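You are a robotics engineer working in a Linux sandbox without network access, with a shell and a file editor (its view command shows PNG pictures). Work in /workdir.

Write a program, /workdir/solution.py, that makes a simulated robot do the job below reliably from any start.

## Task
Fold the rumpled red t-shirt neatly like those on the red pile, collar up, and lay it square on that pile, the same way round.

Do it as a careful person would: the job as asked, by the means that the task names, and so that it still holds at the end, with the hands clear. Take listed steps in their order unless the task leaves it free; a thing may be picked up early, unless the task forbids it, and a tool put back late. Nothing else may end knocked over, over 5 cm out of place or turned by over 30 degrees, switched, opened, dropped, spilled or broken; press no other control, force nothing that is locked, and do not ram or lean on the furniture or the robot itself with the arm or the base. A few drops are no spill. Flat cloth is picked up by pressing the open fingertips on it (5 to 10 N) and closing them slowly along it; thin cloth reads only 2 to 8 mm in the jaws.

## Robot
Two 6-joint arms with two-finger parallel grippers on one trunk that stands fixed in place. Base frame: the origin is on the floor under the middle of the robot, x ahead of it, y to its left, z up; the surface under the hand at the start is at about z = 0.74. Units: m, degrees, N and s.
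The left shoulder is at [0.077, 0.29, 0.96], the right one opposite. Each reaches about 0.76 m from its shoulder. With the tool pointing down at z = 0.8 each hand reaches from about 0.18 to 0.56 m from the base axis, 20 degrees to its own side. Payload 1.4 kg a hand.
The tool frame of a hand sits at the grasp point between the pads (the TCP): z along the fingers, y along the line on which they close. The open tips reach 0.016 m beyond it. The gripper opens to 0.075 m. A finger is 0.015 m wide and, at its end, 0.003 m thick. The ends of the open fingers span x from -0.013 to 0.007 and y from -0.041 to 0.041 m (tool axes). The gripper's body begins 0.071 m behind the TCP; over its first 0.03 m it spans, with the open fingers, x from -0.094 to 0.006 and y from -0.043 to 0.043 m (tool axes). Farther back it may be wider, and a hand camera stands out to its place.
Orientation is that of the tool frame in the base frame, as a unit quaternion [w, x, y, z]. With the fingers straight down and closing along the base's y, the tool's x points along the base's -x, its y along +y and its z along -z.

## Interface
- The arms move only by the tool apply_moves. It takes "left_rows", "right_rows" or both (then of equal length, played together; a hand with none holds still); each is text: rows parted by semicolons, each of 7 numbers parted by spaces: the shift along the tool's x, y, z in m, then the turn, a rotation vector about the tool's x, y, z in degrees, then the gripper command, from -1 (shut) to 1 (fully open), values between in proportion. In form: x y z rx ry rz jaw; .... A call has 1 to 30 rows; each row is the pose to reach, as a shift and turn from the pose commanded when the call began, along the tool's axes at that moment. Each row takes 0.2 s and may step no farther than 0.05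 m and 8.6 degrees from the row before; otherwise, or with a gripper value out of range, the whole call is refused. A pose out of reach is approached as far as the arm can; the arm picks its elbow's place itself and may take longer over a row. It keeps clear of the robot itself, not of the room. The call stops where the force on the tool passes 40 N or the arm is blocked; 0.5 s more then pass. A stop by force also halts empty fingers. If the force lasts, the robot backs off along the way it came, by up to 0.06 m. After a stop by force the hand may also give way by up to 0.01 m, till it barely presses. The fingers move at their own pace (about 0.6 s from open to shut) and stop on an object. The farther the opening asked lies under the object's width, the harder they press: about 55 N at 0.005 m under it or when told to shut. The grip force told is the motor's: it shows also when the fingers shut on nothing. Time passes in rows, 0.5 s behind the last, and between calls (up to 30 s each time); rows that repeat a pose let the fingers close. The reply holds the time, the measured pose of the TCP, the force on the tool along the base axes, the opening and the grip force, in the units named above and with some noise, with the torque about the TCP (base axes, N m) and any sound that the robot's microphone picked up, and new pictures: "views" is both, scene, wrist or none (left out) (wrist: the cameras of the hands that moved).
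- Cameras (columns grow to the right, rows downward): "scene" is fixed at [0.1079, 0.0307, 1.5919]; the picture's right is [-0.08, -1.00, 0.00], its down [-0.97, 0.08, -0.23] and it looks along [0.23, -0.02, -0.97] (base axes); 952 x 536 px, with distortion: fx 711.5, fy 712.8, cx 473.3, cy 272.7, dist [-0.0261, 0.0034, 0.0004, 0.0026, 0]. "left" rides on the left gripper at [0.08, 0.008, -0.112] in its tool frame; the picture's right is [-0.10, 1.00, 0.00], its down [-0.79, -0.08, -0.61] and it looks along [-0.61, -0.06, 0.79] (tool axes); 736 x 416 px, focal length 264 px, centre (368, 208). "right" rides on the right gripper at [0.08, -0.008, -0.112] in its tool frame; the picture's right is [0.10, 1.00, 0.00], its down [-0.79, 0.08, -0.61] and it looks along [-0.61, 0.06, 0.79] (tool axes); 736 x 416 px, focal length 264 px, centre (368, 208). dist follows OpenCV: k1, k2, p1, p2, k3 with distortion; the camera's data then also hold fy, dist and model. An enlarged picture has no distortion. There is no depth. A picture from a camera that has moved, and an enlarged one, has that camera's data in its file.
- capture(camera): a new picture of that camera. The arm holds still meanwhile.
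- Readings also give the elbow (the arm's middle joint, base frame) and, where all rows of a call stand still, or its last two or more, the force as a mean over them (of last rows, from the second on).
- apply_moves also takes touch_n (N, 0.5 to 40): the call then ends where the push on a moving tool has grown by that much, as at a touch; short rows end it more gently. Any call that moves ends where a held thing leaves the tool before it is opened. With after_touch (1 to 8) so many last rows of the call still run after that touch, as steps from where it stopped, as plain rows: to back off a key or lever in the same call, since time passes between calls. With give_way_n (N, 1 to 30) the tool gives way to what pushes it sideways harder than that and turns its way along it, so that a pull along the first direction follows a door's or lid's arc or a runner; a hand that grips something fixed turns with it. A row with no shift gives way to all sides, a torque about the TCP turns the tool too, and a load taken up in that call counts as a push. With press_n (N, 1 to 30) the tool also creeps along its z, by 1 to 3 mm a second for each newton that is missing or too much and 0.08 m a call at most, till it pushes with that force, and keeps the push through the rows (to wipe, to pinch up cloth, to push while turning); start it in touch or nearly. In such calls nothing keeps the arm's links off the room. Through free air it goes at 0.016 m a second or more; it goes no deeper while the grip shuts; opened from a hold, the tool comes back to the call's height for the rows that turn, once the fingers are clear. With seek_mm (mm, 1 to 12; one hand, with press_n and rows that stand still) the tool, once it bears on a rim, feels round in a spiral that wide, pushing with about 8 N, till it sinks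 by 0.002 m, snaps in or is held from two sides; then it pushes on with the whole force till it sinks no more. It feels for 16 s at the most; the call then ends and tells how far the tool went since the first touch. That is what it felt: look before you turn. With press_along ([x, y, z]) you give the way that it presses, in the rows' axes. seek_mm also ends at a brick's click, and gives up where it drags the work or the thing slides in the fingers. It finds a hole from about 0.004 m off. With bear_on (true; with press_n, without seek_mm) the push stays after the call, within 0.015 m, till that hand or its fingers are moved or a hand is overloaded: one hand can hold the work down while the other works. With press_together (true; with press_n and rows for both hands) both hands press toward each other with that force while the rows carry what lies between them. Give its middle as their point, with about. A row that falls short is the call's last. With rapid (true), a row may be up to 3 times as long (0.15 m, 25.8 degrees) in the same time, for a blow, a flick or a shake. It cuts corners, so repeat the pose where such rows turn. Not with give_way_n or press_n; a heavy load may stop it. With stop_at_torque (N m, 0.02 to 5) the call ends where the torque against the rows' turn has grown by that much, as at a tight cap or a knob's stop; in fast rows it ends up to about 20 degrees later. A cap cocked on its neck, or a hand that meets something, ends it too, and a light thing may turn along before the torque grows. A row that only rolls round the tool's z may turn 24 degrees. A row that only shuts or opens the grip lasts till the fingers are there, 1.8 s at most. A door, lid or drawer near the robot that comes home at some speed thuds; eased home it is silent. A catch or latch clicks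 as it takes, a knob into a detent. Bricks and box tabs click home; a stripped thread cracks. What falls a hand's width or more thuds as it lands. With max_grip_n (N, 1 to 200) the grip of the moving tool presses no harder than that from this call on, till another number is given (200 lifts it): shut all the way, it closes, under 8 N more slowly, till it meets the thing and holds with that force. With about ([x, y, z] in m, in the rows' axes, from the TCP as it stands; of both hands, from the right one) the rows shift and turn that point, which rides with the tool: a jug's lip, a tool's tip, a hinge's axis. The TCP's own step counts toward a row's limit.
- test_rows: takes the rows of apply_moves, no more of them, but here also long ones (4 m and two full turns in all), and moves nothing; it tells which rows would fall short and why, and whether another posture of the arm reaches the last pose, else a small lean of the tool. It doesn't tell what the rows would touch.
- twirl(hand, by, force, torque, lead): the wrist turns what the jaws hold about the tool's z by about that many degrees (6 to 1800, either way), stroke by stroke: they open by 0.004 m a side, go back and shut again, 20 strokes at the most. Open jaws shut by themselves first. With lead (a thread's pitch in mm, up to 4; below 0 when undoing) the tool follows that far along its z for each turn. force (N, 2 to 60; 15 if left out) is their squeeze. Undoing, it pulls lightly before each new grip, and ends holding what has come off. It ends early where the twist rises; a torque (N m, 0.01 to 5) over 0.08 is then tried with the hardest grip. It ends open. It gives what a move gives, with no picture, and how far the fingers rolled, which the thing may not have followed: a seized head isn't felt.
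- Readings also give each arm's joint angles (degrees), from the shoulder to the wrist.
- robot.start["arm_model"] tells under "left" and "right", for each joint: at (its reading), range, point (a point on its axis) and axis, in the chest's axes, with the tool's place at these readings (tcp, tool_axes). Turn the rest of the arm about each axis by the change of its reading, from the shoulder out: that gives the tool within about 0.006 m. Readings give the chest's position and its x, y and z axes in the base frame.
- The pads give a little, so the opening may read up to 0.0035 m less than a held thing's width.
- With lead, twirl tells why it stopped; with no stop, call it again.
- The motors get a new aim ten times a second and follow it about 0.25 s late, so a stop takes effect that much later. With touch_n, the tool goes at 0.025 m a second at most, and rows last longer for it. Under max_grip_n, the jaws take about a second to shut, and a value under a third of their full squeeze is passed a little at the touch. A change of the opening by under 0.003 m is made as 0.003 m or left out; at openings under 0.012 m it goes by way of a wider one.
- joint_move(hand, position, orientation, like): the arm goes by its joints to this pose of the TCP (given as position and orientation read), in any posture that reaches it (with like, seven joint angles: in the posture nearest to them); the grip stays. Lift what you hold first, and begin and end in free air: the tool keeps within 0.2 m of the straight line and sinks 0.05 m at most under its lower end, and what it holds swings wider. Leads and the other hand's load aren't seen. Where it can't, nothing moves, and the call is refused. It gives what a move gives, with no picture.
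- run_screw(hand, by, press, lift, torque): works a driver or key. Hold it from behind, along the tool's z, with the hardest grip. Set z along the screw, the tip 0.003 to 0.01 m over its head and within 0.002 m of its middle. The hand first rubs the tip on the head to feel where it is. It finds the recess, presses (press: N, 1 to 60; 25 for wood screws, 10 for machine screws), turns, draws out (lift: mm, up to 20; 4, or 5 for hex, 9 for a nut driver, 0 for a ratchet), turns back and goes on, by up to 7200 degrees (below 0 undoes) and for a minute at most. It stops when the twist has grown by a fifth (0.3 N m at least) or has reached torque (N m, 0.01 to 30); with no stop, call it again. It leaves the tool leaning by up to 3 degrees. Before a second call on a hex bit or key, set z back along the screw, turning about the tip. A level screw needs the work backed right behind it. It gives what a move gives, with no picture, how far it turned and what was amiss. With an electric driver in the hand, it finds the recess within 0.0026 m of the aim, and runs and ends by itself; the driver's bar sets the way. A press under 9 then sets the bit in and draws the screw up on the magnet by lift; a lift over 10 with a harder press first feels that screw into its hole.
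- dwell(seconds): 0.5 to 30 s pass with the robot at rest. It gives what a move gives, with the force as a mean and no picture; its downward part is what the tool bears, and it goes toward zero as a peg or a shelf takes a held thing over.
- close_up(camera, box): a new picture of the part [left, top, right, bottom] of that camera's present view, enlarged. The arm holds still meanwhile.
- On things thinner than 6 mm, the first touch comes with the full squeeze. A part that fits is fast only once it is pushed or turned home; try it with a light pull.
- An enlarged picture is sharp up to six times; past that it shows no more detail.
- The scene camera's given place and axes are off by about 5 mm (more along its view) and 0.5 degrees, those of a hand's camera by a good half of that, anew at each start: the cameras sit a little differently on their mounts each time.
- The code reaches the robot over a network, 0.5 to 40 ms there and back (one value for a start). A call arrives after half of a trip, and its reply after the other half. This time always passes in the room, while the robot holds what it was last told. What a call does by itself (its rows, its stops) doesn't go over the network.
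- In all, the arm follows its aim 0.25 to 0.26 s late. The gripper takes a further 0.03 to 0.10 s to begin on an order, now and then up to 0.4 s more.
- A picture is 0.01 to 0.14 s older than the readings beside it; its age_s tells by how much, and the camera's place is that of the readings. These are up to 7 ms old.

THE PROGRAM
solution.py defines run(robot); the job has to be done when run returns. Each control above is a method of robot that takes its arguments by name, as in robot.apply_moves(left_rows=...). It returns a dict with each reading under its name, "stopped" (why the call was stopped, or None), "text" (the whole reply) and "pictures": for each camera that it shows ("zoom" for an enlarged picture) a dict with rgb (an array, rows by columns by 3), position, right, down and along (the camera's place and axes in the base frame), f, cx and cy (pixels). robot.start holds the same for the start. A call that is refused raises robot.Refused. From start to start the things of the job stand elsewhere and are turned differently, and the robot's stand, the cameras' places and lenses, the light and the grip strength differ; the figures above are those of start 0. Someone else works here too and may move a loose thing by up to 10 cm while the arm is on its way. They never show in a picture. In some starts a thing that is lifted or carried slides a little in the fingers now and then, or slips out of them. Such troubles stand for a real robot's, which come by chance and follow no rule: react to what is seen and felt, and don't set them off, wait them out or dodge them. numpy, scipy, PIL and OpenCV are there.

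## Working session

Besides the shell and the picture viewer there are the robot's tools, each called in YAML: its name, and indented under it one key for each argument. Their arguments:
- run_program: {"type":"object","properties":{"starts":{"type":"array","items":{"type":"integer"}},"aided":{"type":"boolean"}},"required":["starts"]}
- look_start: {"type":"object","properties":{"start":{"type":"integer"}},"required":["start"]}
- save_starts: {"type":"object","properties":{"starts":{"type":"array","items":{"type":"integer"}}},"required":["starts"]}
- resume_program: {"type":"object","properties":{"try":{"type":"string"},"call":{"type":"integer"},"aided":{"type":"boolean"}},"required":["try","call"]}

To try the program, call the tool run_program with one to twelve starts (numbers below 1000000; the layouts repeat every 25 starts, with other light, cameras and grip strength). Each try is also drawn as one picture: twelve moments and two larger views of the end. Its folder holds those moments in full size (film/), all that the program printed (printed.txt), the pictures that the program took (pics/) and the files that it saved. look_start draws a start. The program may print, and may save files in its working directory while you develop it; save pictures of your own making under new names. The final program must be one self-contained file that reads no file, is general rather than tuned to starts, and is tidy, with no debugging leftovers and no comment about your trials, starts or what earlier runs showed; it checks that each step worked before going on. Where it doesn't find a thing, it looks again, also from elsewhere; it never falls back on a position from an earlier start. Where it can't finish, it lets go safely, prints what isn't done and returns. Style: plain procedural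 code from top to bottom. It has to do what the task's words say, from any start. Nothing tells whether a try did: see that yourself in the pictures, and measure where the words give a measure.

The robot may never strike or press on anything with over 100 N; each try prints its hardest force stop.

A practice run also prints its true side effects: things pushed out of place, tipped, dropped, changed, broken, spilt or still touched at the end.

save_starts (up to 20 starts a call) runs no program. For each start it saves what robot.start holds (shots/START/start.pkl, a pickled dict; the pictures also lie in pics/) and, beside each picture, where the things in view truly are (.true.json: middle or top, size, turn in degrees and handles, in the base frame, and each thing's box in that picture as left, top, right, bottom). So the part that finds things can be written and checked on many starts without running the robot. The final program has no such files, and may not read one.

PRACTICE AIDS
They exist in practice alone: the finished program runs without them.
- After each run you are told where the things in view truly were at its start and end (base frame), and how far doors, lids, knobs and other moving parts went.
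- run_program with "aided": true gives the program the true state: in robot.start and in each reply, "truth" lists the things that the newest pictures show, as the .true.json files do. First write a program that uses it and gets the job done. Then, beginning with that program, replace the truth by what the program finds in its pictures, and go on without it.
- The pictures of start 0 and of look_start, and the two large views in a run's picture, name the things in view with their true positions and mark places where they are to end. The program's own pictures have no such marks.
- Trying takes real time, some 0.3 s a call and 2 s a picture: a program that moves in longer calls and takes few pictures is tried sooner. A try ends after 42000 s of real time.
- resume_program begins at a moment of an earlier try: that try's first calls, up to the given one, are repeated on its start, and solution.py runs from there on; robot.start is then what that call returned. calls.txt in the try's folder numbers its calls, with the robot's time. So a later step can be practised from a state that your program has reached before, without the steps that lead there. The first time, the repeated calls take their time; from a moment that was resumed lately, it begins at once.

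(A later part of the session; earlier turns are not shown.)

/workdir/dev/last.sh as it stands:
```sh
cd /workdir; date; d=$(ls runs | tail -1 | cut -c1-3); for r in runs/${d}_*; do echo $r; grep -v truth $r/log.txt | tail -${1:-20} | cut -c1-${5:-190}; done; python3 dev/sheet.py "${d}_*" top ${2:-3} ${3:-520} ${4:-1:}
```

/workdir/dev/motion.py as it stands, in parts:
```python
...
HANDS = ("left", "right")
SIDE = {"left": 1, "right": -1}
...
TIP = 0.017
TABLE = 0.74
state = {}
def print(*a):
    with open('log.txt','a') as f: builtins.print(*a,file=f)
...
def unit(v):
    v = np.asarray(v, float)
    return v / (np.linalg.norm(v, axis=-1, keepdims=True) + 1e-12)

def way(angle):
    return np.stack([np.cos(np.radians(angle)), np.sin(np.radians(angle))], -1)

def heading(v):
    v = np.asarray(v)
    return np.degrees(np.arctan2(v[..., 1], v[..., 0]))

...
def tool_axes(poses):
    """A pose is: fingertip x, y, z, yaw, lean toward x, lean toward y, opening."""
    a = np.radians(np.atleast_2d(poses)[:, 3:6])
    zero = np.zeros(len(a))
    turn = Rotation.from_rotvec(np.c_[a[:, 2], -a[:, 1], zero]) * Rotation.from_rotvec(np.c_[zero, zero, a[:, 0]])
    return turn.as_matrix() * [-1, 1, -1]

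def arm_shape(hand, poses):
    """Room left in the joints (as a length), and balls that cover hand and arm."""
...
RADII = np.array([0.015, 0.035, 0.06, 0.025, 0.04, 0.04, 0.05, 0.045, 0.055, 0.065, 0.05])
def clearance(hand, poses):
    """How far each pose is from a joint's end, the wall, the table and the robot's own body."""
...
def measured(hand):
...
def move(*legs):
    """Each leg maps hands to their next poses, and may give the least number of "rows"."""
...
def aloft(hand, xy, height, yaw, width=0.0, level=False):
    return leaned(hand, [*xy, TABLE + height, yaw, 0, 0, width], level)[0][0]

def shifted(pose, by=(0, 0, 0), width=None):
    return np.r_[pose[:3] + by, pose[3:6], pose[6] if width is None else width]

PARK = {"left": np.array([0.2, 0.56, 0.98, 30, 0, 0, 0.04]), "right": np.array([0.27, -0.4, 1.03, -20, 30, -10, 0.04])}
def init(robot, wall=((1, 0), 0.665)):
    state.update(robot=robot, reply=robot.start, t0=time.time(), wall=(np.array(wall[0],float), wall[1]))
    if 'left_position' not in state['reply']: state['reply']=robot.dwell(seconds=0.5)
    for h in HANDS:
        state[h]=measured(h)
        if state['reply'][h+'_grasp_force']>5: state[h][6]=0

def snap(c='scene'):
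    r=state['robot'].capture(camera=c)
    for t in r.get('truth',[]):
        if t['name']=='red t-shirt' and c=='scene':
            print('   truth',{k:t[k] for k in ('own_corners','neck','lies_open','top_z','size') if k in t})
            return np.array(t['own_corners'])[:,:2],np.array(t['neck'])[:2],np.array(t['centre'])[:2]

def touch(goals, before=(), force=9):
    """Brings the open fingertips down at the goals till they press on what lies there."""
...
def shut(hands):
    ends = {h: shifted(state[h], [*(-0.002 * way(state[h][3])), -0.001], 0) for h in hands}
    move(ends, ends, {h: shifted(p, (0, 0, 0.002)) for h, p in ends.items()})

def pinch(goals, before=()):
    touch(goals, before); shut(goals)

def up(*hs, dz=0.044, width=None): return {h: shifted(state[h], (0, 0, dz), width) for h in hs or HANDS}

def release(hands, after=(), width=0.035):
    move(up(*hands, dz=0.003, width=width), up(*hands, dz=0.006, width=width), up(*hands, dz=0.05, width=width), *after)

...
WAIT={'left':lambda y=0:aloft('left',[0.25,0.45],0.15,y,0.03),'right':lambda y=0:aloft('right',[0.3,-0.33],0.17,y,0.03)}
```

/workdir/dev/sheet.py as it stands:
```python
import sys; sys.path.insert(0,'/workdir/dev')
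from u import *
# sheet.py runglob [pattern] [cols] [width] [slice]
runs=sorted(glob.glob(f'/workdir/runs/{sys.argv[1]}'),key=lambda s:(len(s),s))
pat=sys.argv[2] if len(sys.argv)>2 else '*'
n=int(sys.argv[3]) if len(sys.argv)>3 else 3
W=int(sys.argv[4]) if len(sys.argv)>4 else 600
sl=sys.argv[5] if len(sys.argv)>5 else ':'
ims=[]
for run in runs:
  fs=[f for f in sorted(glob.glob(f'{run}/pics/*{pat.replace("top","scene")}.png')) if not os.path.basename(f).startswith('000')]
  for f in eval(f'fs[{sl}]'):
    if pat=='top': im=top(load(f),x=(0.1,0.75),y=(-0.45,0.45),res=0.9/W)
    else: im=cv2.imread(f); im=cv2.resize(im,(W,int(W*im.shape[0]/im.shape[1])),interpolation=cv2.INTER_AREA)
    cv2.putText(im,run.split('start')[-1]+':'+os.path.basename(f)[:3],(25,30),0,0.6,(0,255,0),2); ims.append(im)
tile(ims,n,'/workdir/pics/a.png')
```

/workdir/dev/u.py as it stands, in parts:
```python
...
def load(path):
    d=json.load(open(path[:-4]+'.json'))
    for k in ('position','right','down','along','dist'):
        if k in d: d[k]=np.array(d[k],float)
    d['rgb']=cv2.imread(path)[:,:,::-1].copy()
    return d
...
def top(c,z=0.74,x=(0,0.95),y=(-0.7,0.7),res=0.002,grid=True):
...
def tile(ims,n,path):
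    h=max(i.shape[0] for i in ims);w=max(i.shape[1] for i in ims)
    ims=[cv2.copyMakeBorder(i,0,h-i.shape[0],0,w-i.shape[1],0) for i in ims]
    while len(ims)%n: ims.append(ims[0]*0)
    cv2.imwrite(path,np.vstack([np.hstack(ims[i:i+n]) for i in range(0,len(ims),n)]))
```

View /workdir/pics/a.png

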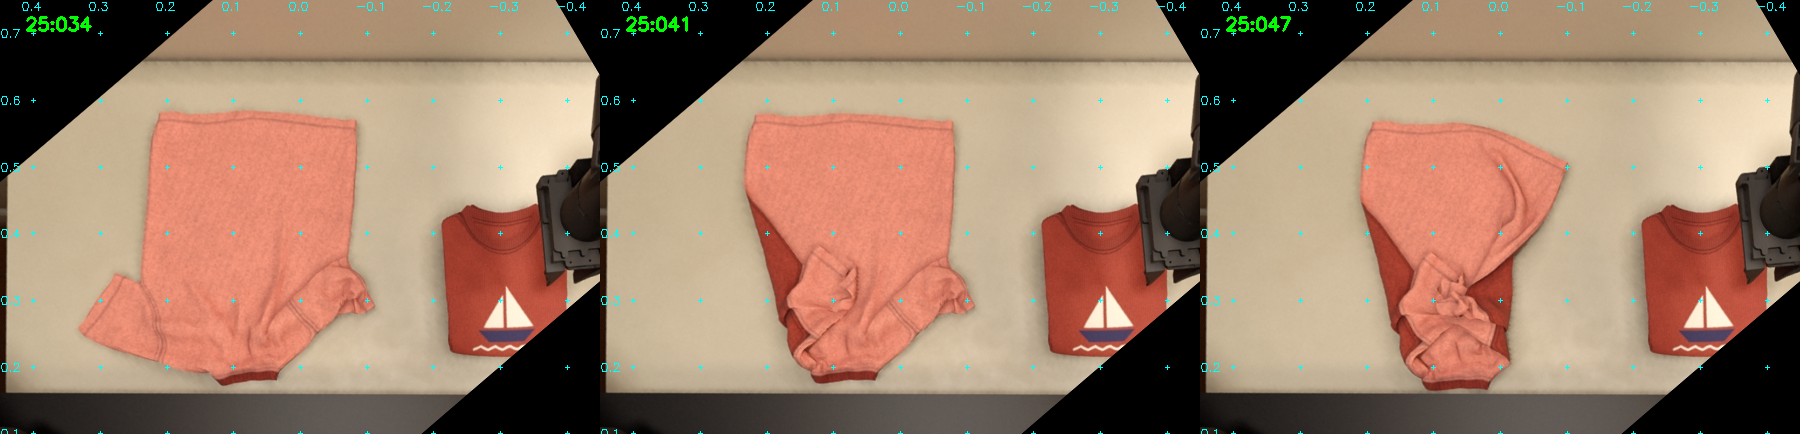

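```bash
cd /workdir; cat >> dev/motion.py <<'E'
def duo(c,ang,d,z,off,dz=0,**k):
    "hands about centre c; ang: heading from right hand to left hand; off: yaw less ang"
    return dict({h:aloft(h,np.array(c)+SIDE[h]*d/2*way(ang),z+SIDE[h]*dz/2,ang+off[h]) for h in HANDS},**k)
def grip():
    v=state['left'][:2]-state['right'][:2]; a=heading(v)
    return (state['left'][:2]+state['right'][:2])/2,a,np.linalg.norm(v),{h:state[h][3]-a for h in HANDS}
E
cat > solution.py <<'E'
import sys; sys.path.insert(0,'/workdir/dev')
from motion import *
from motion import print
DRY=[[[0.21,0.23],[0.21,-0.05],[0.5,-0.12],[0.5,0.3],[0.61,0.09],[0.4,0.09]]]
def run(robot):
    init(robot)
    pinch(dict(left=aloft('left',[0.532,0.237],0,-45,0.035,True),right=aloft('right',[0.521,-0.03],0,45,0.035,True)))
    c,a,d,off=grip(); y=0.09
    D=lambda x,z,e=0,**k: duo([x,y],90,d+e,z,off,**k)
    move(up(),D(0.5,0.25),D(0.58,0.45),D(0.62,0.43,rows=3),D(0.61,0.39),D(0.43,0.2),D(0.28,0.04),D(0.225,0.012))
    release(HANDS,[dict(left=WAIT['left'](),right=WAIT['right'](30))],0.025); c,n,m=snap()
    hm=(c[0]+c[1])/2; a=unit(n-hm); b=np.array([a[1],-a[0]])
    ps=n-0.03*a+0.09*b; ph=hm+0.09*unit(c[1]-c[0])+0.018*a
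    pinch(dict(left=aloft('left',ps,0,-15,0.03,True),right=aloft('right',ph,0,25,0.03,True)))
    c,a,d,off=grip(); A=55; C=np.array([0.375,0.12]); N=way(A-90)
    D=lambda q,z,e=0,**k: duo(C+q*N,A,d+e,z,off,**k)
    move(up(),duo(c+[0,0.07],20,d,0.17,off),D(0.16,0.36),D(0.16,0.36,rows=2)); snap()
    move(D(0.14,0.33),D(-0.02,0.175,step=0.035),D(0.0,0.16),D(0.15,0.035,step=0.035),D(0.185,0.018)); snap()
    release(HANDS,[dict(left=WAIT['left'](),right=WAIT['right'](30))],0.025); c,n,m=snap()
E
python3 dev/dry.py
```

```text
  !! arms -0.009
  !! arms 0.001
  !! arms -0.006
dry time 31.0
```

```bash
cd /workdir; head -1 runs/013_start50/log.txt; python3 - <<'E'
import sys; sys.path.insert(0,'dev')
from motion import *
from builtins import print
state['wall']=(np.array([1.,0]),0.665)
def P(p,yaw,l): 
    q=np.r_[p,yaw,l*way(yaw),0]; q[:3]+=TIP*tool_axes(q)[0][:,2]; return q
def rep(l,r):
    a, b = arm_shape("left", l)[1][0], arm_shape("right", r)[1][0]
    D=np.linalg.norm(a[:,None]-b[None],axis=-1)-RADII-RADII[:,None]; print(D.min().round(3),np.unravel_index(D.argmin(),D.shape),clearance('left',l).round(3),clearance('right',r).round(3))
rep(P([0.318,0.122,0.816],-90,0),P([0.316,-0.036,0.8],80,30))
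rep(P([0.335,0.122,0.82],-90,0),P([0.316,-0.036,0.8],80,30))
rep(P([0.335,0.151,0.842],-80,0),P([0.317,-0.04,0.81],80,10))
for y in (-20,0,25,45,160,175): 
    r=aloft('right',[0.228,0],0,y,0,True); print(y,r[4:6],end=' '); rep(aloft('left',[0.58,0],0,-15,0,True),r)
E
```

```text
[11] t=37.7  | l [0.335 0.151 0.842] e=[-0. 31. 23.] 10.2 F=[-3.4, 1.9, 0.5] w=0.0488 | r [ 0.317 -0.041  0.814] e=[ -3. -11.  14.] 0.6 F=[1.5, 0.3, 0.7] w=0.0749  
-0.0 (np.int64(2), np.int64(2)) [0.092] [0.099]
0.002 (np.int64(2), np.int64(2)) [0.088] [0.099]
-0.015 (np.int64(5), np.int64(5)) [0.081] [0.104]
-20 [-9.39692621  3.42020143] 0.051 (np.int64(8), np.int64(6)) [0.018] [0.012]
0 [-15.   0.] 0.017 (np.int64(8), np.int64(6)) [0.018] [0.02]
25 [-9.06307787 -4.22618262] -0.001 (np.int64(8), np.int64(6)) [0.018] [0.013]
45 [-7.07106781 -7.07106781] -0.006 (np.int64(8), np.int64(6)) [0.018] [0.018]
160 [-28.19077862  10.2606043 ] 0.044 (np.int64(8), np.int64(6)) [0.018] [0.015]
175 [-19.92389396   1.74311485] 0.047 (np.int64(9), np.int64(6)) [0.018] [-0.002]
```

```bash
cd /workdir; sed -i "s/ph,0,25,0.03/ph,0,-10,0.03/" solution.py; python3 dev/dry.py
```

```text
dry time 31.0
```

resume_program:
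  try: "011_start50"
  call: 15
  aided: true

```text
start 50: the program ran to its end; ended at 67 s after 14 calls; force stops 0; side effects: none; picture: runs/017_start50/film.png
truly, at the start (base frame, m): red t-shirt middle [0.372, 0.009, 0.762], its own corners (two of the hem, then the upper outer ends) [[0.334, -0.031, 0.743], [0.374, 0.016, 0.742], [0.426, -0.036, 0.741], [0.289, 0.1, 0.741]], the middle of its top edge [0.402, 0.059, 0.742], 22% lying open; folded red t-shirt middle [0.333, -0.297, 0.771], turned -89.0 degrees; folded red t-shirt middle [0.344, -0.304, 0.75], turned -91.0 degrees
truly, at the end (base frame, m): red t-shirt middle [0.483, 0.068, 0.753], its own corners (two of the hem, then the upper outer ends) [[0.306, -0.039, 0.746], [0.43, -0.103, 0.744], [0.499, 0.171, 0.748], [0.544, 0.083, 0.741]], the middle of its top edge [0.564, 0.227, 0.742], 41% lying open; folded red t-shirt middle [0.333, -0.297, 0.771], turned -89.0 degrees; folded red t-shirt middle [0.344, -0.304, 0.75], turned -91.0 degrees; fuse pack middle [0.305, -0.547, 0.748], turned -95.0 degrees; bolt pack middle [0.23, -0.547, 0.748], turned -83.0 degrees; balancer pack middle [0.385, -0.547, 0.749], turned -86.0 degrees; flat card box inner wall middle [0.31, -0.657, 0.741], turned to -0.0 degrees (shut 90.0, open 0.0)
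truly, parts that move: flat card box inner wall turns from 90 (shut) to 0 (open) degrees: -0 at the start, -0 to -0 on the way, -0 at the end; flat card box wall top turns from 90 (shut) to 0 (open) degrees: -0 at the start, -0 to -0 on the way, -0 at the end; flat card box front wall turns from 90 (shut) to 0 (open) degrees: -0 at the start, -0 to -0 on the way, -0 at the end
```

```bash
bash /workdir/dev/last.sh 20 4 480 1: 190
```

```text
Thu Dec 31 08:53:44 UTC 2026
runs/017_start50
[19] t=37.3 lr | [0.536 0.24  0.743] [-45.  11. -11.] e=[4. 3. 5.] F=[5.6, -0.5, 7.7] w=0.0366 | [ 0.517 -0.025  0.744] [45. 11. 11.] e=[-4.  5.  6.] F=[-9.4, -5.7, 7.2] w=0.034  
[44] t=38.5 lr | [0.533 0.238 0.743] [-44.  11. -11.] e=[ 2. -0.  4.] F=[3.6, -1.1, 7.3] w=0.0023 | [ 0.516 -0.023  0.744] [45. 11. 11.] e=[-4.  8.  5.] F=[-9.8, -6.5, 4.8] w=0.0033  
[195] t=45.1 lr | [0.284 0.226 0.78 ] [-42.   0.  -0.] e=[4. 1. 0.] F=[1.6, -0.7, -0.7] w=0.0023 | [ 0.281 -0.04   0.781] [47.  0.  1.] e=[1. 5. 1.] F=[-4.0, -4.7, 1.7] w=0.003  
[219] t=46.1 lr | [0.229 0.224 0.754] [-42.  -4.   2.] e=[ 4. -1.  2.] F=[0.6, -0.7, 0.6] w=0.0023 | [ 0.225 -0.039  0.754] [48. -2. -3.] e=[-0.  6.  2.] F=[3.0, 4.1, 0.0] w=0.003  
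[246] t=49.6 lr | [0.251 0.454 0.89 ] [ 0. -0.  0.] e=[ 1.  4. -0.] F=[-2.7, -2.1, -0.7] w=0.0284 | [ 0.297 -0.329  0.909] [30.  0.  0.] e=[-3.  1. -1.] F=[-1.8, 0.0, -0.1] w=0.031  
[287] t=53.7 lr | [ 0.538 -0.008  0.747] [-15.  25.  -7.] e=[ 5. -0.  9.] F=[-4.5, 3.4, 10.8] w=0.0284 | [0.25  0.008 0.745] [-10.  -6.   1.] e=[-4.  6.  7.] F=[-0.9, -3.9, 10.2] w=0.031  
[346] t=55.3 lr | [ 0.54  -0.009  0.748] [-15.  26.  -8.] e=[ 9. -2.  9.] F=[1.7, -2.2, 8.3] w=0.003 | [0.248 0.011 0.746] [-10.  -6.   2.] e=[-4.  9.  7.] F=[1.8, -0.8, 8.7] w=0.003  
[433] t=59.1 lr | [0.585 0.148 1.096] [ 42.  43. -13.] e=[-1.  5. -4.] F=[-3.2, -0.8, -3.1] w=0.0026 | [ 0.425 -0.085  1.101] [47. 26. 15.] e=[-1.  1.  1.] F=[2.9, 2.4, 1.8] w=0.0026  
[522] t=63.1 lr | [0.607 0.132 0.758] [ 42.  33. -10.] e=[0. 3. 0.] F=[-8.8, 0.8, 3.1] w=0.0023 | [ 0.445 -0.095  0.76 ] [47.  1.  0.] e=[-2.  6.  2.] F=[-0.9, -0.4, 1.7] w=0.0026  
[572] t=67.4 lr | [0.251 0.452 0.89 ] [ 0.  0. -0.] e=[1. 2. 0.] F=[0.0, 1.3, 0.7] w=0.0284 | [ 0.298 -0.327  0.908] [30.  0.  0.] e=[-2.  3. -2.] F=[0.6, -0.3, -2.0] w=0.0307  
```

View /workdir/pics/a.png

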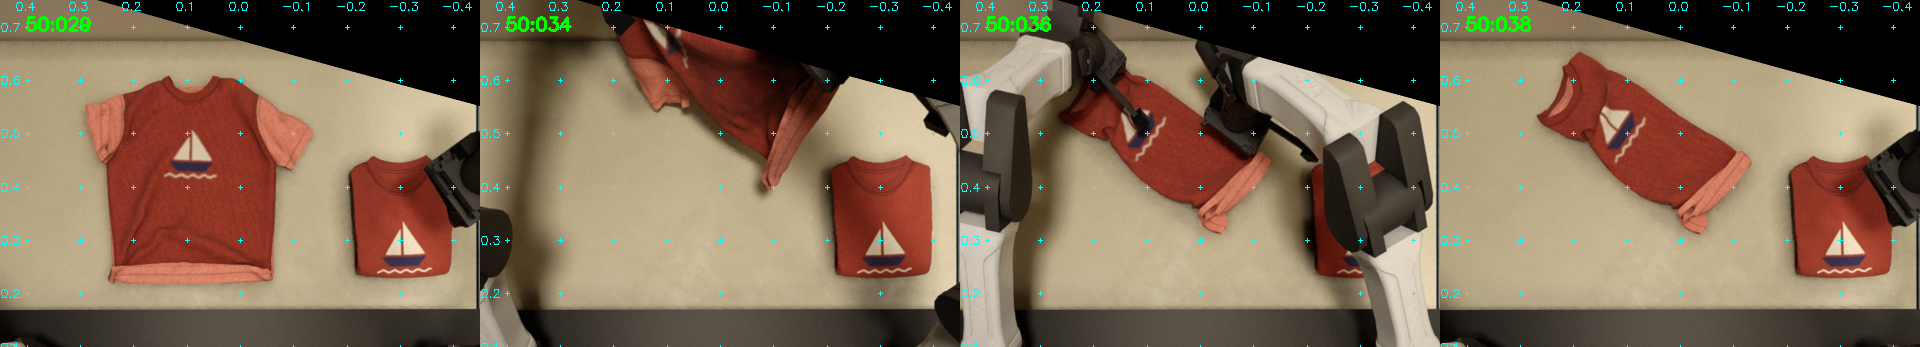

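```bash
cd /workdir; grep truth runs/017_start50/log.txt; tail -14 runs/017_start50/calls.txt; cat > dev/z.py <<'E'
import sys; sys.path.insert(0,'/workdir/dev')
from u import *
# z.py run x0 x1 y0 y1 res cols slice
a=sys.argv; ims=[]
for run in sorted(glob.glob(f'/workdir/runs/{a[1]}'),key=lambda s:(len(s),s)):
    fs=sorted(glob.glob(f'{run}/pics/*scene.png'))
    for f in eval(f'fs[{a[8]}]'):
        im=top(load(f),x=(float(a[2]),float(a[3])),y=(float(a[4]),float(a[5])),res=float(a[6]),z=float(a[9]) if len(a)>9 else 0.745)
        cv2.putText(im,run.split('/')[-1]+':'+os.path.basename(f)[:3],(25,30),0,0.5,(0,160,0),2); ims.append(im)
tile(ims,int(a[7]),'/workdir/pics/a.png')
E
python3 dev/z.py 017_start50 0.18 0.68 -0.2 0.35 0.0008 2 -4::3
```

```text
   truth {'own_corners': [[0.234, 0.231, 0.764], [0.236, -0.045, 0.753], [0.497, -0.127, 0.741], [0.538, 0.247, 0.767]], 'neck': [0.566, 0.081, 0.742], 'lies_open': 0.81, 'top_z': 0.774}
   truth {'own_corners': [[0.358, -0.071, 0.873], [0.444, -0.104, 1.074], [0.593, 0.105, 0.947], [0.541, 0.124, 0.765]], 'neck': [0.632, 0.18, 0.998], 'lies_open': 0.17, 'top_z': 1.114}
   truth {'own_corners': [[0.307, -0.04, 0.747], [0.43, -0.103, 0.743], [0.5, 0.17, 0.748], [0.544, 0.083, 0.741]], 'neck': [0.568, 0.225, 0.742], 'lies_open': 0.4, 'top_z': 0.791}
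   truth {'own_corners': [[0.306, -0.039, 0.746], [0.43, -0.103, 0.744], [0.499, 0.171, 0.748], [0.544, 0.083, 0.741]], 'neck': [0.564, 0.227, 0.742], 'lies_open': 0.41, 'top_z': 0.789}
16 37.3 s apply_moves
17 38.5 s apply_moves
18 45.1 s apply_moves
19 46.1 s apply_moves
20 49.6 s apply_moves
21 49.6 s capture
22 53.7 s apply_moves
23 55.3 s apply_moves
24 59.1 s apply_moves
25 59.1 s capture
26 63.1 s apply_moves
27 63.1 s capture
28 67.4 s apply_moves
29 67.5 s capture
```

View /workdir/pics/a.png

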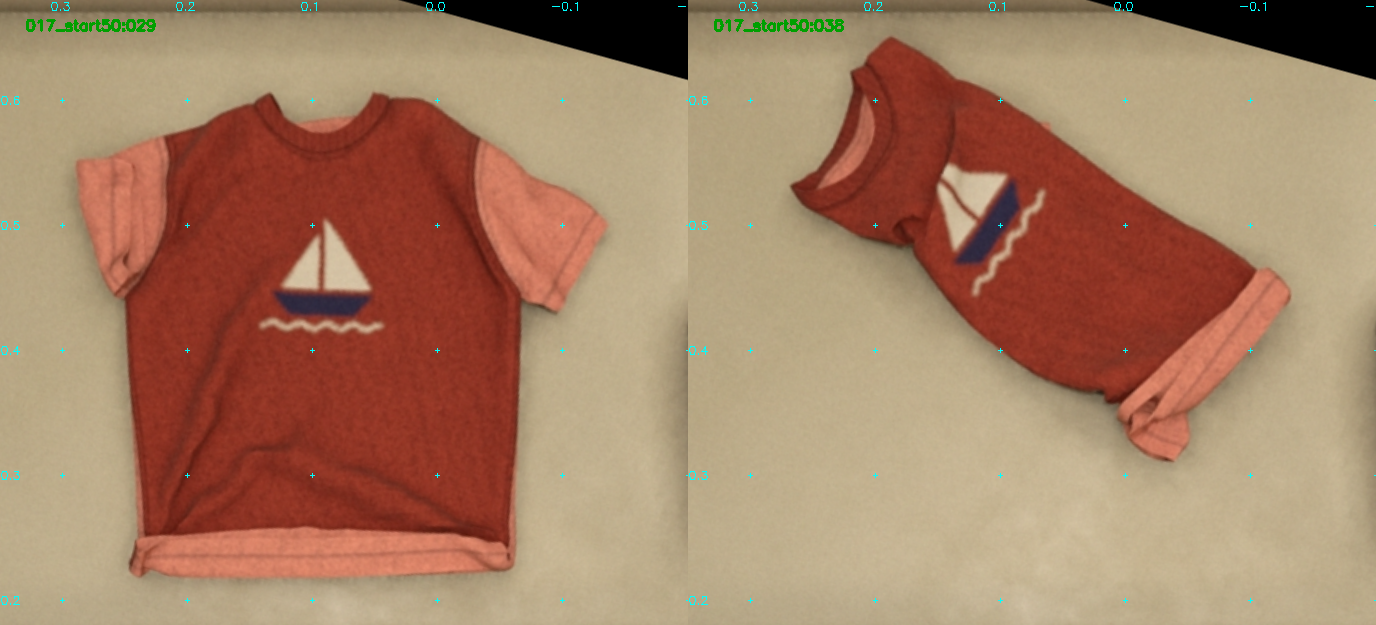

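```bash
cd /workdir; cat >> dev/motion.py <<'E'

TURNS = np.arange(-45, 46, 15.0)
DISC = np.array([(x, y) for x in range(-80, 81, 10) for y in range(-80, 81, 10) if np.hypot(x, y) < 87], float)

def options(hand, tip, yaws, width, level, like):
    """The best postures of a hand at a fingertip place, with their costs and clearances."""
    turns = np.tile(TURNS, len(yaws))
    yaws = np.repeat(yaws, len(TURNS)) + turns
    leans = np.arange(-35, 41, 5.0)[None, :, None] * way(yaws)[:, None] if level else np.tile(DISC, (len(yaws), 1, 1))
    poses = np.zeros((*leans.shape[:2], 7))
    poses[..., :3], poses[..., 3], poses[..., 4:6], poses[..., 6] = tip, yaws[:, None], leans, width
    cost = (turns[:, None] / 20) ** 2 + ((leans - like) ** 2).sum(-1) / 35**2
    poses = poses.reshape(-1, 7)
    room = clearance(hand, poses)
    cost = cost.ravel() + np.maximum(0.015 - room, 0) * 1500
    best = np.argsort(cost)[:70]
    return poses[best], cost[best], room[best]

def stance(tips, yaws, width=0.0, level=False, like=None):
    """Postures for the hands at these fingertip places, near one of the yaws each, and their clearance."""
    found = {h: options(h, tips[h], np.atleast_1d(yaws[h]), width, level, like[h] if like else 0) for h in tips}
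    if len(found) == 1:
        return {h: f[0][0] for h, f in found.items()}, min(f[2][0] for f in found.values())
    (left, left_cost, left_room), (right, right_cost, right_room) = found["left"], found["right"]
    a, b = arm_shape("left", left)[1], arm_shape("right", right)[1]
    gap = np.linalg.norm(a[:, None, :, None] - b[None, :, None], axis=-1) - RADII - RADII[:, None]
    gap = gap.min((2, 3))
    i, j = np.unravel_index(np.argmin(left_cost[:, None] + right_cost + np.maximum(0.02 - gap, 0) * 1500), gap.shape)
    return {"left": left[i], "right": right[j]}, min(left_room[i], right_room[j], gap[i, j])

def duo(c,ang,d,z,off,dz=0,like=None,**k):
    P,room=stance({h:[*(np.array(c)+SIDE[h]*d/2*way(ang)),TABLE+z+SIDE[h]*dz/2] for h in HANDS},{h:ang+off[h] for h in HANDS},like=like)
    if room<0.005: print('  !! duo',c,z,room)
    return dict(P,**k)
def two(pl,pr,yl,yr,w=0.03,z=0):
    P,room=stance(dict(left=[*pl,TABLE+z],right=[*pr,TABLE+z]),dict(left=yl,right=yr),w,True)
    print('  !! two' if room<0.005 else '  two',{h:p[3:6].round() for h,p in P.items()},room)
    return P
E
cat > solution.py <<'E'
import sys; sys.path.insert(0,'/workdir/dev')
from motion import *
from motion import print
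DRY=[[[0.21,0.23],[0.21,-0.05],[0.5,-0.12],[0.5,0.3],[0.61,0.09],[0.4,0.09]]]
def run(robot):
    init(robot); W=[dict(left=WAIT['left'](),right=WAIT['right'](30))]
    touch(dict(left=aloft('left',[0.538,0.246],0,-45,0.03,True),right=aloft('right',[0.534,-0.043],0,45,0.03,True)))
    snap('left'); snap('right'); shut(HANDS)
    c,a,d,off=grip(); y=0.09; d=0.278
    D=lambda x,z,e=0,**k: duo([x,y],90,d+e,z,off,**k); out=dict(left=[30,0],right=[30,0])
    move(up(),D(0.5,0.25),D(0.58,0.46),D(0.625,0.44,rows=3));  snap('left'); snap('right')
    move(D(0.61,0.41),D(0.42,0.21),D(0.27,0.05),D(0.215,0.012))
    release(HANDS,W,0.025); c,n,m=snap()
    hm=(c[0]+c[1])/2; a=unit(n-hm); b=np.array([a[1],-a[0]])
    ps=np.array([0.585,n[1]-0.09]); ph=hm+0.09*unit(c[1]-c[0]); ph[0]=0.228
    pinch(two(ps,ph,-10,-10))
    c,a,d,off=grip(); d+=0.005; A=55; C=np.array([0.34,0.12]); N=way(A-90)
    D=lambda q,z,e=0,**k: duo(C+q*N,A,d+e,z,off,**k)
    move(up(),duo(c+[0,0.07],20,d,0.17,off),D(0.19,0.35),D(0.19,0.35,rows=2))
    move(D(0.11,0.245,step=0.035),D(-0.025,0.175,step=0.035),D(0.0,0.16),D(0.15,0.035,step=0.035),D(0.185,0.018))
    ps=state['left'][:2]
    release(HANDS,W,0.025); c,n,m=snap()
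    mid=ps-0.2*way(A)-0.088*N
    pinch(two(mid-0.068*N,mid+0.068*N,A-90,[A+90,A-90],0.03,0.003))
    c,a,d,off=grip(); y=-0.297
    move(up(),duo(c,a-15,d,0.2,off),duo([0.43,-0.05],105,d,0.3,off),duo([0.45,y],90,d,0.3,off),duo([0.46,y],90,d,0.29,off,rows=3)); snap()
    move(duo([0.44,y],90,d,0.26,off),duo([0.26,y],90,d,0.085,off,step=0.035),duo([0.225,y],90,d,0.062,off))
    release(HANDS,[duo([0.3,y],90,0.3,0.2,off),PARK],0.02); snap()
E
python3 dev/dry.py 0 v | cut -c1-220 | grep -v truth | sed 's/e=[^|]*//g'
```

```text
[0] t=3.3 lr | [0.538 0.246 0.738] [-45.  11. -11.] | [ 0.534 -0.043  0.738] [45. 11. 11.] 
[0] t=4.4 lr | [0.537 0.247 0.739] [-45.  11. -11.] | [ 0.533 -0.044  0.739] [45. 11. 11.] 
[0] t=8.1 lr | [0.625 0.229 1.18 ] [-44.  60. -30.] | [ 0.625 -0.049  1.18 ] [46. 70. 30.] 
[0] t=12.2 lr | [0.215 0.229 0.752] [-44. -10.   0.] | [ 0.215 -0.049  0.752] [ 46.  -0. -10.] 
[0] t=15.1 lr | [0.25 0.45 0.89] [0. 0. 0.] | [ 0.3  -0.33  0.91] [30. -0.  0.] 
  two {'left': array([-10.,  34.,  -6.]), 'right': array([-10., -15.,   3.])} 0.020325596289419955
[0] t=18.6 lr | [ 0.585 -0.     0.738] [-10.  34.  -6.] | [0.228 0.    0.738] [-10. -15.   3.] 
[1] t=19.7 lr | [0.583 0.    0.739] [-10.  34.  -6.] | [0.226 0.    0.739] [-10. -15.   3.] 
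[1] t=23.4 lr | [0.599 0.159 1.09 ] [45. 50.  0.] | [ 0.392 -0.137  1.09 ] [45. 20. 20.] 
[1] t=27.5 lr | [0.595 0.162 0.758] [45. 30.  0.] | [ 0.388 -0.134  0.758] [45. -0.  0.] 
[1] t=31.0 lr | [0.25 0.45 0.89] [ 0. -0. -0.] | [ 0.3  -0.33  0.91] [30. -0.  0.] 
  two {'left': array([-35.,  33., -23.]), 'right': array([145.,  -8.,   6.])} 0.02030562951344589
[1] t=34.9 lr | [0.353 0.088 0.741] [-35.  33. -23.] | [0.464 0.01  0.741] [145.  -8.   6.] 
[1] t=36.0 lr | [0.351 0.089 0.742] [-35.  33. -23.] | [0.466 0.009 0.742] [145.  -8.   6.] 
[1] t=40.7 lr | [ 0.46  -0.227  1.03 ] [-90.  20. -60.] | [ 0.46  -0.367  1.03 ] [90. 20.  0.] 
  !! arms 0.01
[1] t=44.6 lr | [ 0.225 -0.227  0.802] [-90.  10. -30.] | [ 0.225 -0.367  0.802] [ 90. -20.  10.] 
[1] t=50.1 lr | [0.2  0.56 0.98] [30. -0.  0.] | [ 0.27 -0.4   1.03] [-20.  30. -10.] 
dry time 50.1
```

resume_program:
  try: "011_start50"
  call: 15
  aided: true

```text
start 50: the program ran to its end; ended at 72 s after 18 calls; force stops 1, the hardest at 64 N; side effects: tee is still touched; picture: runs/018_start50/film.png
truly, at the start (base frame, m): red t-shirt middle [0.372, 0.009, 0.762], its own corners (two of the hem, then the upper outer ends) [[0.334, -0.031, 0.743], [0.374, 0.016, 0.742], [0.426, -0.036, 0.741], [0.289, 0.1, 0.741]], the middle of its top edge [0.402, 0.059, 0.742], 22% lying open; folded red t-shirt middle [0.333, -0.297, 0.771], turned -89.0 degrees; folded red t-shirt middle [0.344, -0.304, 0.75], turned -91.0 degrees
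truly, at the end (base frame, m): red t-shirt middle [0.455, 0.075, 0.752], its own corners (two of the hem, then the upper outer ends) [[0.364, -0.074, 0.742], [0.386, -0.089, 0.746], [0.483, 0.164, 0.754], [0.54, 0.133, 0.741]], the middle of its top edge [0.538, 0.238, 0.757], 42% lying open; folded red t-shirt middle [0.333, -0.297, 0.771], turned -89.0 degrees; folded red t-shirt middle [0.344, -0.304, 0.75], turned -91.0 degrees
truly, parts that move: flat card box inner wall turns from 90 (shut) to 0 (open) degrees: -0 at the start, -0 to -0 on the way, -0 at the end; flat card box wall top turns from 90 (shut) to 0 (open) degrees: -0 at the start, -0 to -0 on the way, -0 at the end; flat card box front wall turns from 90 (shut) to 0 (open) degrees: -0 at the start, -0 to -0 on the way, -0 at the end
```

```bash
cd /workdir; bash dev/last.sh 30 4 480 1: 190 | sed 's/F=[^w]*//g'; python3 dev/sheet.py '018*' '*' 3 640 1:
```

```text
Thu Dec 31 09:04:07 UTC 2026
runs/018_start50
[24] t=37.3 lr | [0.542 0.249 0.743] [-45.  11. -11.] e=[4. 3. 5.] w=0.0307 | [ 0.53  -0.037  0.745] [45. 11. 11.] e=[-4.  6.  7.] w=0.031  
[48] t=38.5 lr | [0.539 0.248 0.743] [-44.  11. -11.] e=[3. 0. 4.] w=0.0017 | [ 0.53  -0.036  0.744] [45. 11. 12.] e=[-3.  8.  5.] w=0.0017  
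[104] t=42.8 lr | [0.625 0.231 1.178] [-44.  60. -30.] e=[-0.  2. -2.] w=0.0013 | [ 0.62  -0.044  1.177] [45. 69. 31.] e=[-5.  5. -3.] w=0.0017  
[177] t=47.4 lr | [0.217 0.232 0.753] [-44. -10.  -0.] e=[2. 3. 1.] w=0.0013 | [ 0.214 -0.043  0.752] [46.  1. -9.] e=[-1.  6. -0.] w=0.0017  
[206] t=50.4 lr | [0.252 0.454 0.889] [ 0.  0. -0.] e=[ 2.  4. -1.] w=0.0284 | [ 0.298 -0.328  0.909] [30.  0.  0.] e=[-2.  2. -1.] w=0.0307  
  two {'left': array([-10.,  34.,  -6.]), 'right': array([-25., -14.,   6.])} 0.01641311477087387
[236] t=54.7 lr | [ 0.594 -0.028  0.751] [-10.  36.  -7.] e=[ 9. -1. 13.] w=0.0284 | [0.222 0.008 0.748] [-25. -16.   8.] e=[-6.  8. 10.] w=0.03  
[258] t=55.9 lr | [ 0.595 -0.029  0.752] [-9. 37. -7.] e=[12. -2. 13.] w=0.0026 | [0.218 0.009 0.748] [-25. -16.   8.] e=[-9.  8.  9.] w=0.0026  
[321] t=59.8 lr | [0.599 0.165 1.088] [ 49.  40. -30.] e=[-0.  5. -2.] w=0.0026 | [ 0.391 -0.136  1.092] [34. 20. 20.] e=[-0.  1.  2.] w=0.0023  
[401] t=64.5 lr | [0.595 0.166 0.761] [50. 30. -0.] e=[-0.  4.  3.] w=0.002 | [ 0.386 -0.13   0.76 ] [34.  0.  0.] e=[-2.  5.  2.] w=0.0023  
[429] t=68.0 lr | [0.25  0.452 0.89 ] [ 0.  0. -0.] e=[0. 2. 0.] w=0.031 | [ 0.299 -0.327  0.909] [30.  0.  0.] e=[-1.  3. -1.] w=0.0284  
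  two {'left': array([-35.,  33., -23.]), 'right': array([145.,  -8.,   6.])} 0.019876277863875302
[450] t=72.3 lr | [0.355 0.092 0.75 ] [-35.  33. -23.] e=[1. 4. 9.] w=0.031 | [0.462 0.016 0.751] [145.  -8.   6.] e=[-3.  6. 10.] w=0.0284  ['stops s
```

View /workdir/pics/a.png

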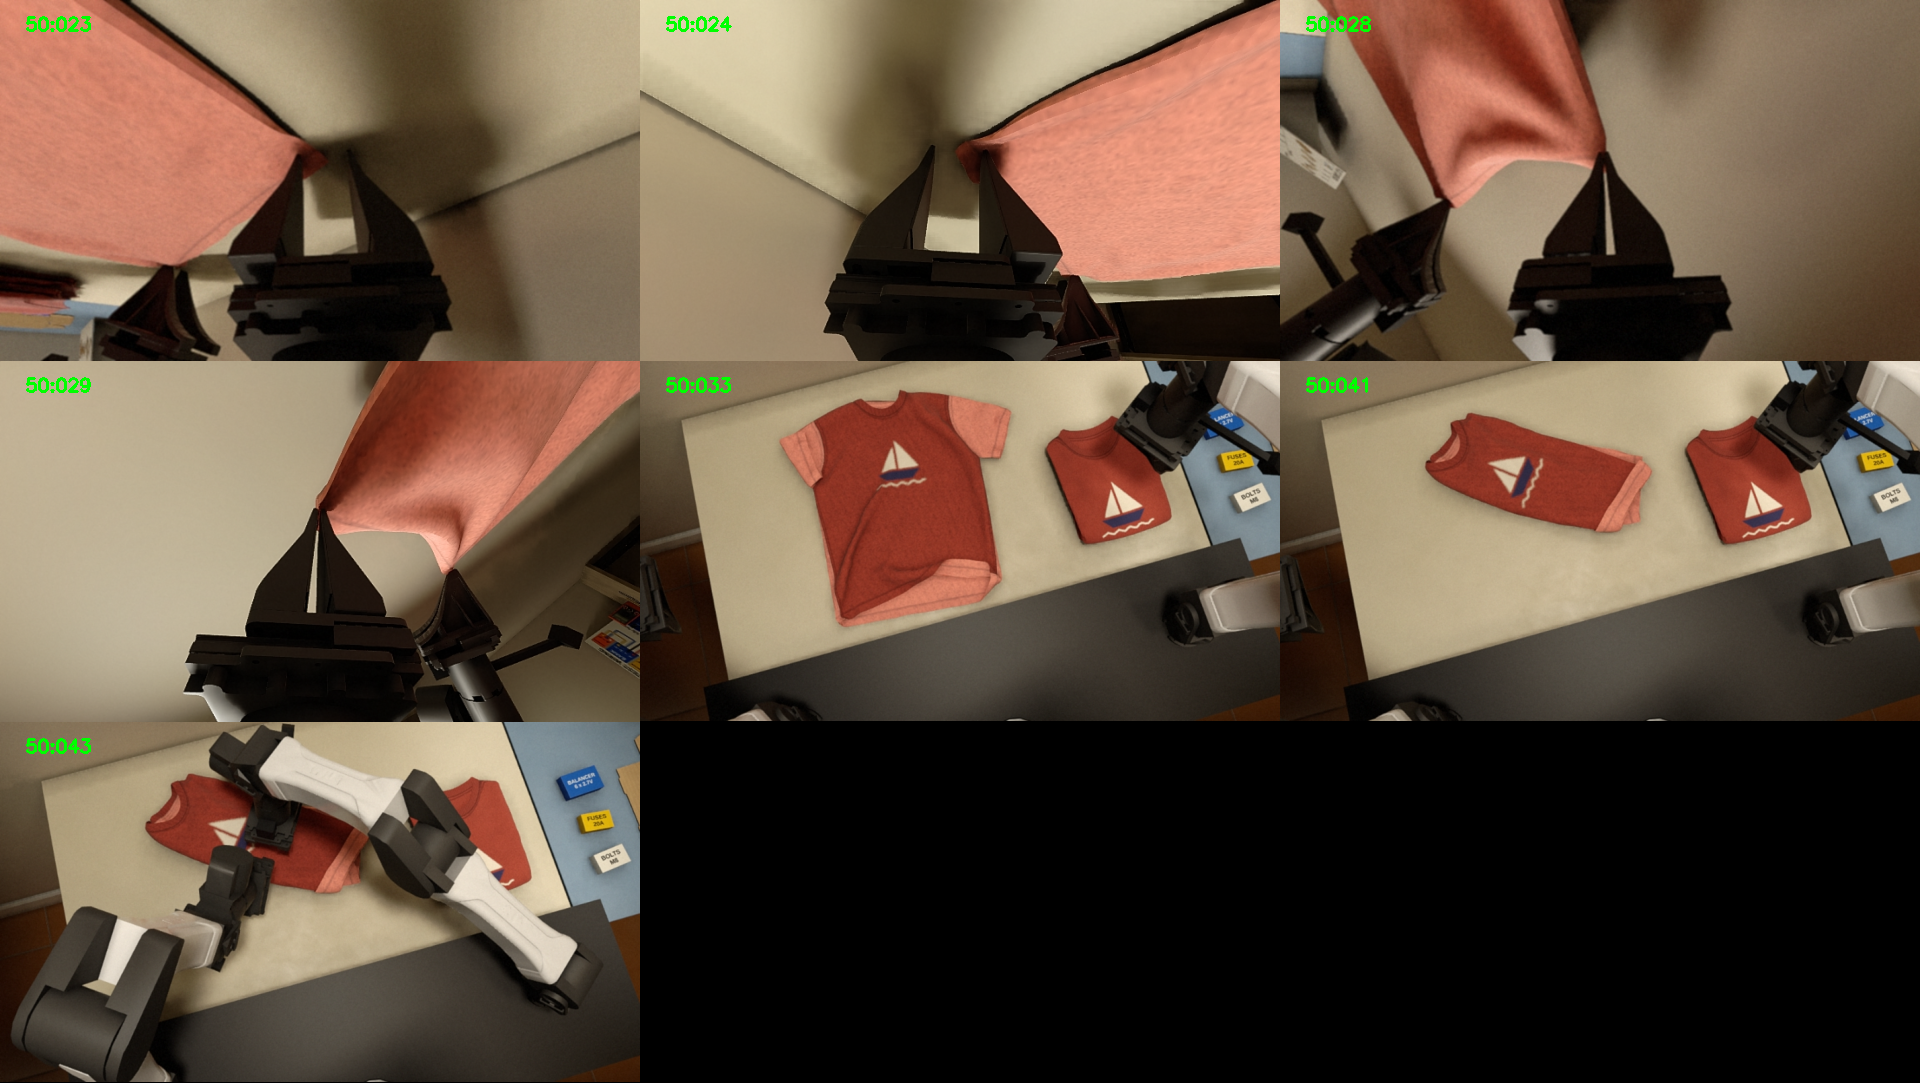

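```bash
cd /workdir; grep -v truth runs/018_start50/log.txt | tail -1; grep "t=54.7" runs/018_start50/log.txt; tail -6 runs/018_start50/calls.txt; cat runs/018_start50/printed.txt | tail -3; python3 dev/z.py 018_start50 0.18 0.68 -0.2 0.35 0.0008 2 -3:-1
```

```text
[450] t=72.3 lr | [0.355 0.092 0.75 ] [-35.  33. -23.] e=[1. 4. 9.] F=[-1.9, 1.2, 4.7] w=0.031 | [0.462 0.016 0.751] [145.  -8.   6.] e=[-3.  6. 10.] F=[-1.1, -0.8, -0.1] w=0.0284  ['stops so far: 1, the hardest at 64 N', 'stopped in row 17 (left hand): the force on the tool passed its limit at 64 N (the readings are from after the stop); the commanded pose is now the measured one']
[236] t=54.7 lr | [ 0.594 -0.028  0.751] [-10.  36.  -7.] e=[ 9. -1. 13.] F=[-5.4, 3.4, 8.3] w=0.0284 | [0.222 0.008 0.748] [-25. -16.   8.] e=[-6.  8. 10.] F=[4.8, 0.4, 13.2] w=0.03  
28 59.8 s apply_moves
29 64.5 s apply_moves
30 68.0 s apply_moves
31 68.0 s capture
32 72.3 s apply_moves
33 72.3 s capture
```

View /workdir/pics/a.png

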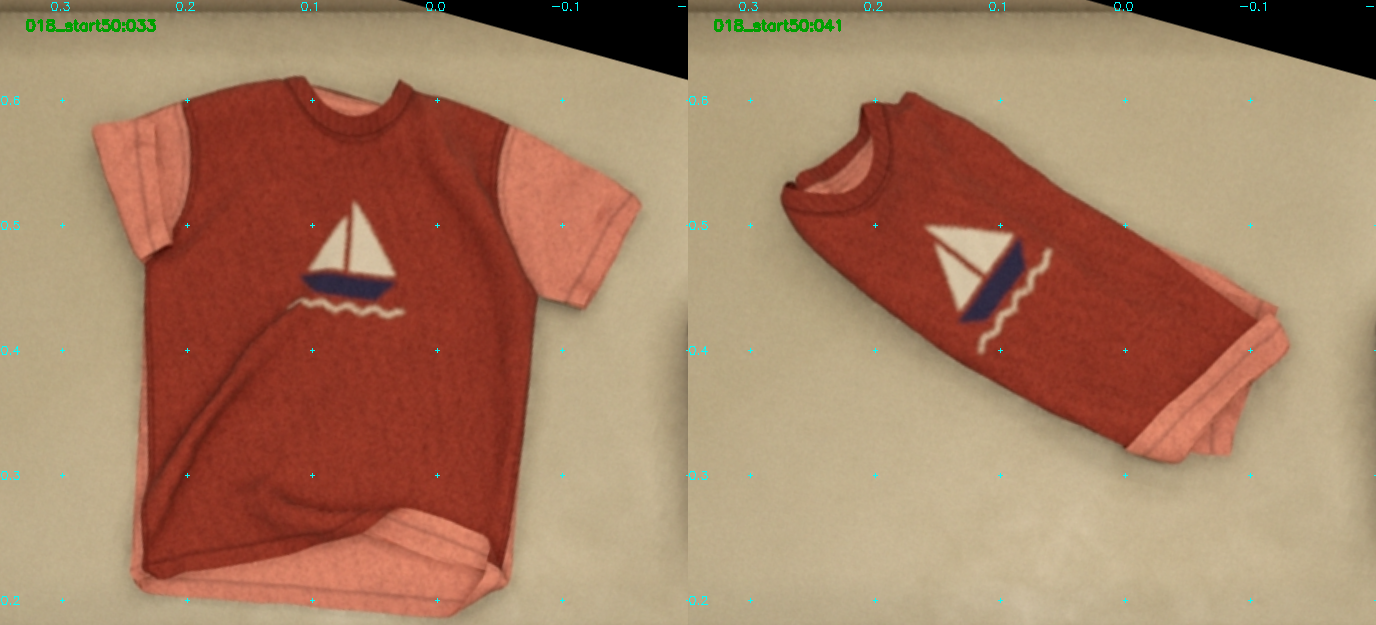

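```bash
cd /workdir; cat >> dev/motion.py <<'E'
def touch(goals, before=(), force=9):
    """Brings the open fingertips down at the goals till they press on what lies there."""
    above = lambda dz: {h: shifted(p, (0, 0, dz)) for h, p in goals.items()}
    move(*before, above(0.06), above(0.02), dict(above(-0.001), step=0.0055))
    for _ in range(5):
        push = {h: state["reply"][h + "_contact_force"][2] for h in goals}
        lag = {h: measured(h)[2] - state[h][2] for h in goals}
        short = [h for h in goals if push[h] + 1500 * lag[h] < force]
        if not short:
            break
        move({h: shifted(state[h], (0, 0, -0.003)) for h in short})

def span(): return np.linalg.norm((measured('left')-measured('right'))[:3])
def tauten(most):
    while True:
        v=(state['left']-state['right'])[:3]; d=np.linalg.norm(v)
        print('   span',round(d,3),round(span(),3))
        if d-span()>0.009 or d>most: return span()
        move({h:shifted(state[h],SIDE[h]*0.01*unit(v)) for h in HANDS})
E
cat > solution.py <<'E'
import sys; sys.path.insert(0,'/workdir/dev')
from motion import *
from motion import print
DRY=[[[0.21,0.23],[0.21,-0.05],[0.5,-0.12],[0.5,0.3],[0.61,0.09],[0.4,0.09]]]
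def run(robot):
    init(robot); W=[dict(left=WAIT['left'](),right=WAIT['right'](30))]
    touch(dict(left=aloft('left',[0.528,0.243],0,-15,0.04,True),right=aloft('right',[0.524,-0.037],0,15,0.04,True)))
    snap('left'); snap('right'); shut(HANDS)
    c,a,d,off=grip(); y=0.09; d=0.272
    D=lambda x,z,e=0,**k: duo([x,y],90,d+e,z,off,**k); out=dict(left=[30,0],right=[30,0])
    move(up(),D(0.5,0.25),D(0.58,0.46),D(0.625,0.44,rows=3),D(0.60,0.41),D(0.41,0.21),D(0.26,0.05),D(0.215,0.012))
    release(HANDS,W,0.025); c,n,m=snap()
    hm=(c[0]+c[1])/2; a=unit(n-hm); b=np.array([a[1],-a[0]])
    ps=np.array([0.58,n[1]-0.092]); ph=hm+0.08*unit(c[1]-c[0]); ph[0]=0.232
    pinch(two(ps,ph,-10,-10,z=0.002))
    c,a,d,off=grip(); d+=0.005; A=55; C=np.array([0.34,0.12]); N=way(A-90)
    D=lambda q,z,e=0,**k: duo(C+q*N,A,d+e,z,off,dz=min(0.025,z*0.15),**k)
    move(up(),duo(c+[0,0.07],20,d,0.17,off),D(0.155,0.355)); d=tauten(0.41)
    move(D(-0.015,0.185,step=0.03),D(0.0,0.17),D(0.15,0.04,step=0.035),D(0.185,0.018))
    ps=state['left'][:2]
    release(HANDS,W,0.025); c,n,m=snap()
    mid=ps-0.195*way(A)-0.085*N
    pinch(two(mid-0.068*N,mid+0.068*N,A-90,[A+90,A-90],0.03,0.005))
    c,a,d,off=grip(); y=-0.297
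    move(up(),duo(c,a-15,d,0.2,off),duo([0.43,-0.05],105,d,0.3,off),duo([0.45,y],90,d,0.3,off),duo([0.46,y],90,d,0.29,off,rows=3)); snap()
    move(duo([0.43,y],90,d,0.26,off),duo([0.255,y],90,d,0.085,off,step=0.035),duo([0.225,y],90,d,0.062,off))
    release(HANDS,[duo([0.3,y],90,0.3,0.2,off),dict(left=aloft('left',[0.4,0.1],0.25,-30,0.03),right=PARK['right']),PARK],0.02); snap()
E
python3 dev/dry.py
```

```text
Traceback (most recent call last):
  File "/workdir/dev/dry.py", line 29, in <module>
    r=Robot(); solution.run(r); print('dry time',round(r.t,1)); os.system("grep '!!' log.txt" if len(sys.argv)<3 else "cat log.txt")
               ~~~~~~~~~~~~^^^
  File "/workdir/solution.py", line 18, in run
    move(up(),duo(c+[0,0.07],20,d,0.17,off),D(0.155,0.355)); d=tauten(0.41)
    ~~~~^^^^^^^^^^^^^^^^^^^^^^^^^^^^^^^^^^^^^^^^^^^^^^^^^^^
  File "/workdir/dev/motion.py", line 150, in move
    play(paths)
    ~~~~^^^^^^^
  File "/workdir/dev/motion.py", line 123, in play
    reply = state["reply"] = state["robot"].apply_moves(**rows)
                             ~~~~~~~~~~~~~~~~~~~~~~~~~~^^^^^^^^
  File "/workdir/dev/dry.py", line 23, in apply_moves
    assert np.linalg.norm(new[0]-s.P[h][0])<0.05 and np.degrees(Rot.from_matrix(new[1].T@s.P[h][1]).magnitude())<8.6
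           ^^^^^^^^^^^^^^^^^^^^^^^^^^^^^^^^^^^^^^^^^^^^^^^^^^^^^^^^^^^^^^^^^^^^^^^^^^^^^^^^^^^^^^^^^^^^^^^^^^^^^^^^^
AssertionError
```

resume_program:
  try: "011_start50"
  call: 15
  aided: true

```text
start 50: the program ran to its end; ended at 74 s after 20 calls; force stops 1, the hardest at 40 N; side effects: none; picture: runs/019_start50/film.png
truly, at the start (base frame, m): red t-shirt middle [0.372, 0.009, 0.762], its own corners (two of the hem, then the upper outer ends) [[0.334, -0.031, 0.743], [0.374, 0.016, 0.742], [0.426, -0.036, 0.741], [0.289, 0.1, 0.741]], the middle of its top edge [0.402, 0.059, 0.742], 22% lying open; folded red t-shirt middle [0.333, -0.297, 0.771], turned -89.0 degrees; folded red t-shirt middle [0.344, -0.304, 0.75], turned -91.0 degrees
truly, at the end (base frame, m): red t-shirt middle [0.333, -0.104, 0.757], its own corners (two of the hem, then the upper outer ends) [[0.291, -0.103, 0.747], [0.33, -0.147, 0.762], [0.371, -0.149, 0.741], [0.241, -0.012, 0.747]], the middle of its top edge [0.485, -0.02, 0.742], 33% lying open; folded red t-shirt middle [0.333, -0.297, 0.771], turned -89.0 degrees; folded red t-shirt middle [0.344, -0.304, 0.75], turned -91.0 degrees
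truly, parts that move: flat card box inner wall turns from 90 (shut) to 0 (open) degrees: -0 at the start, -0 to -0 on the way, -0 at the end; flat card box wall top turns from 90 (shut) to 0 (open) degrees: -0 at the start, -0 to -0 on the way, -0 at the end; flat card box front wall turns from 90 (shut) to 0 (open) degrees: -0 at the start, -0 to -0 on the way, -0 at the end
```

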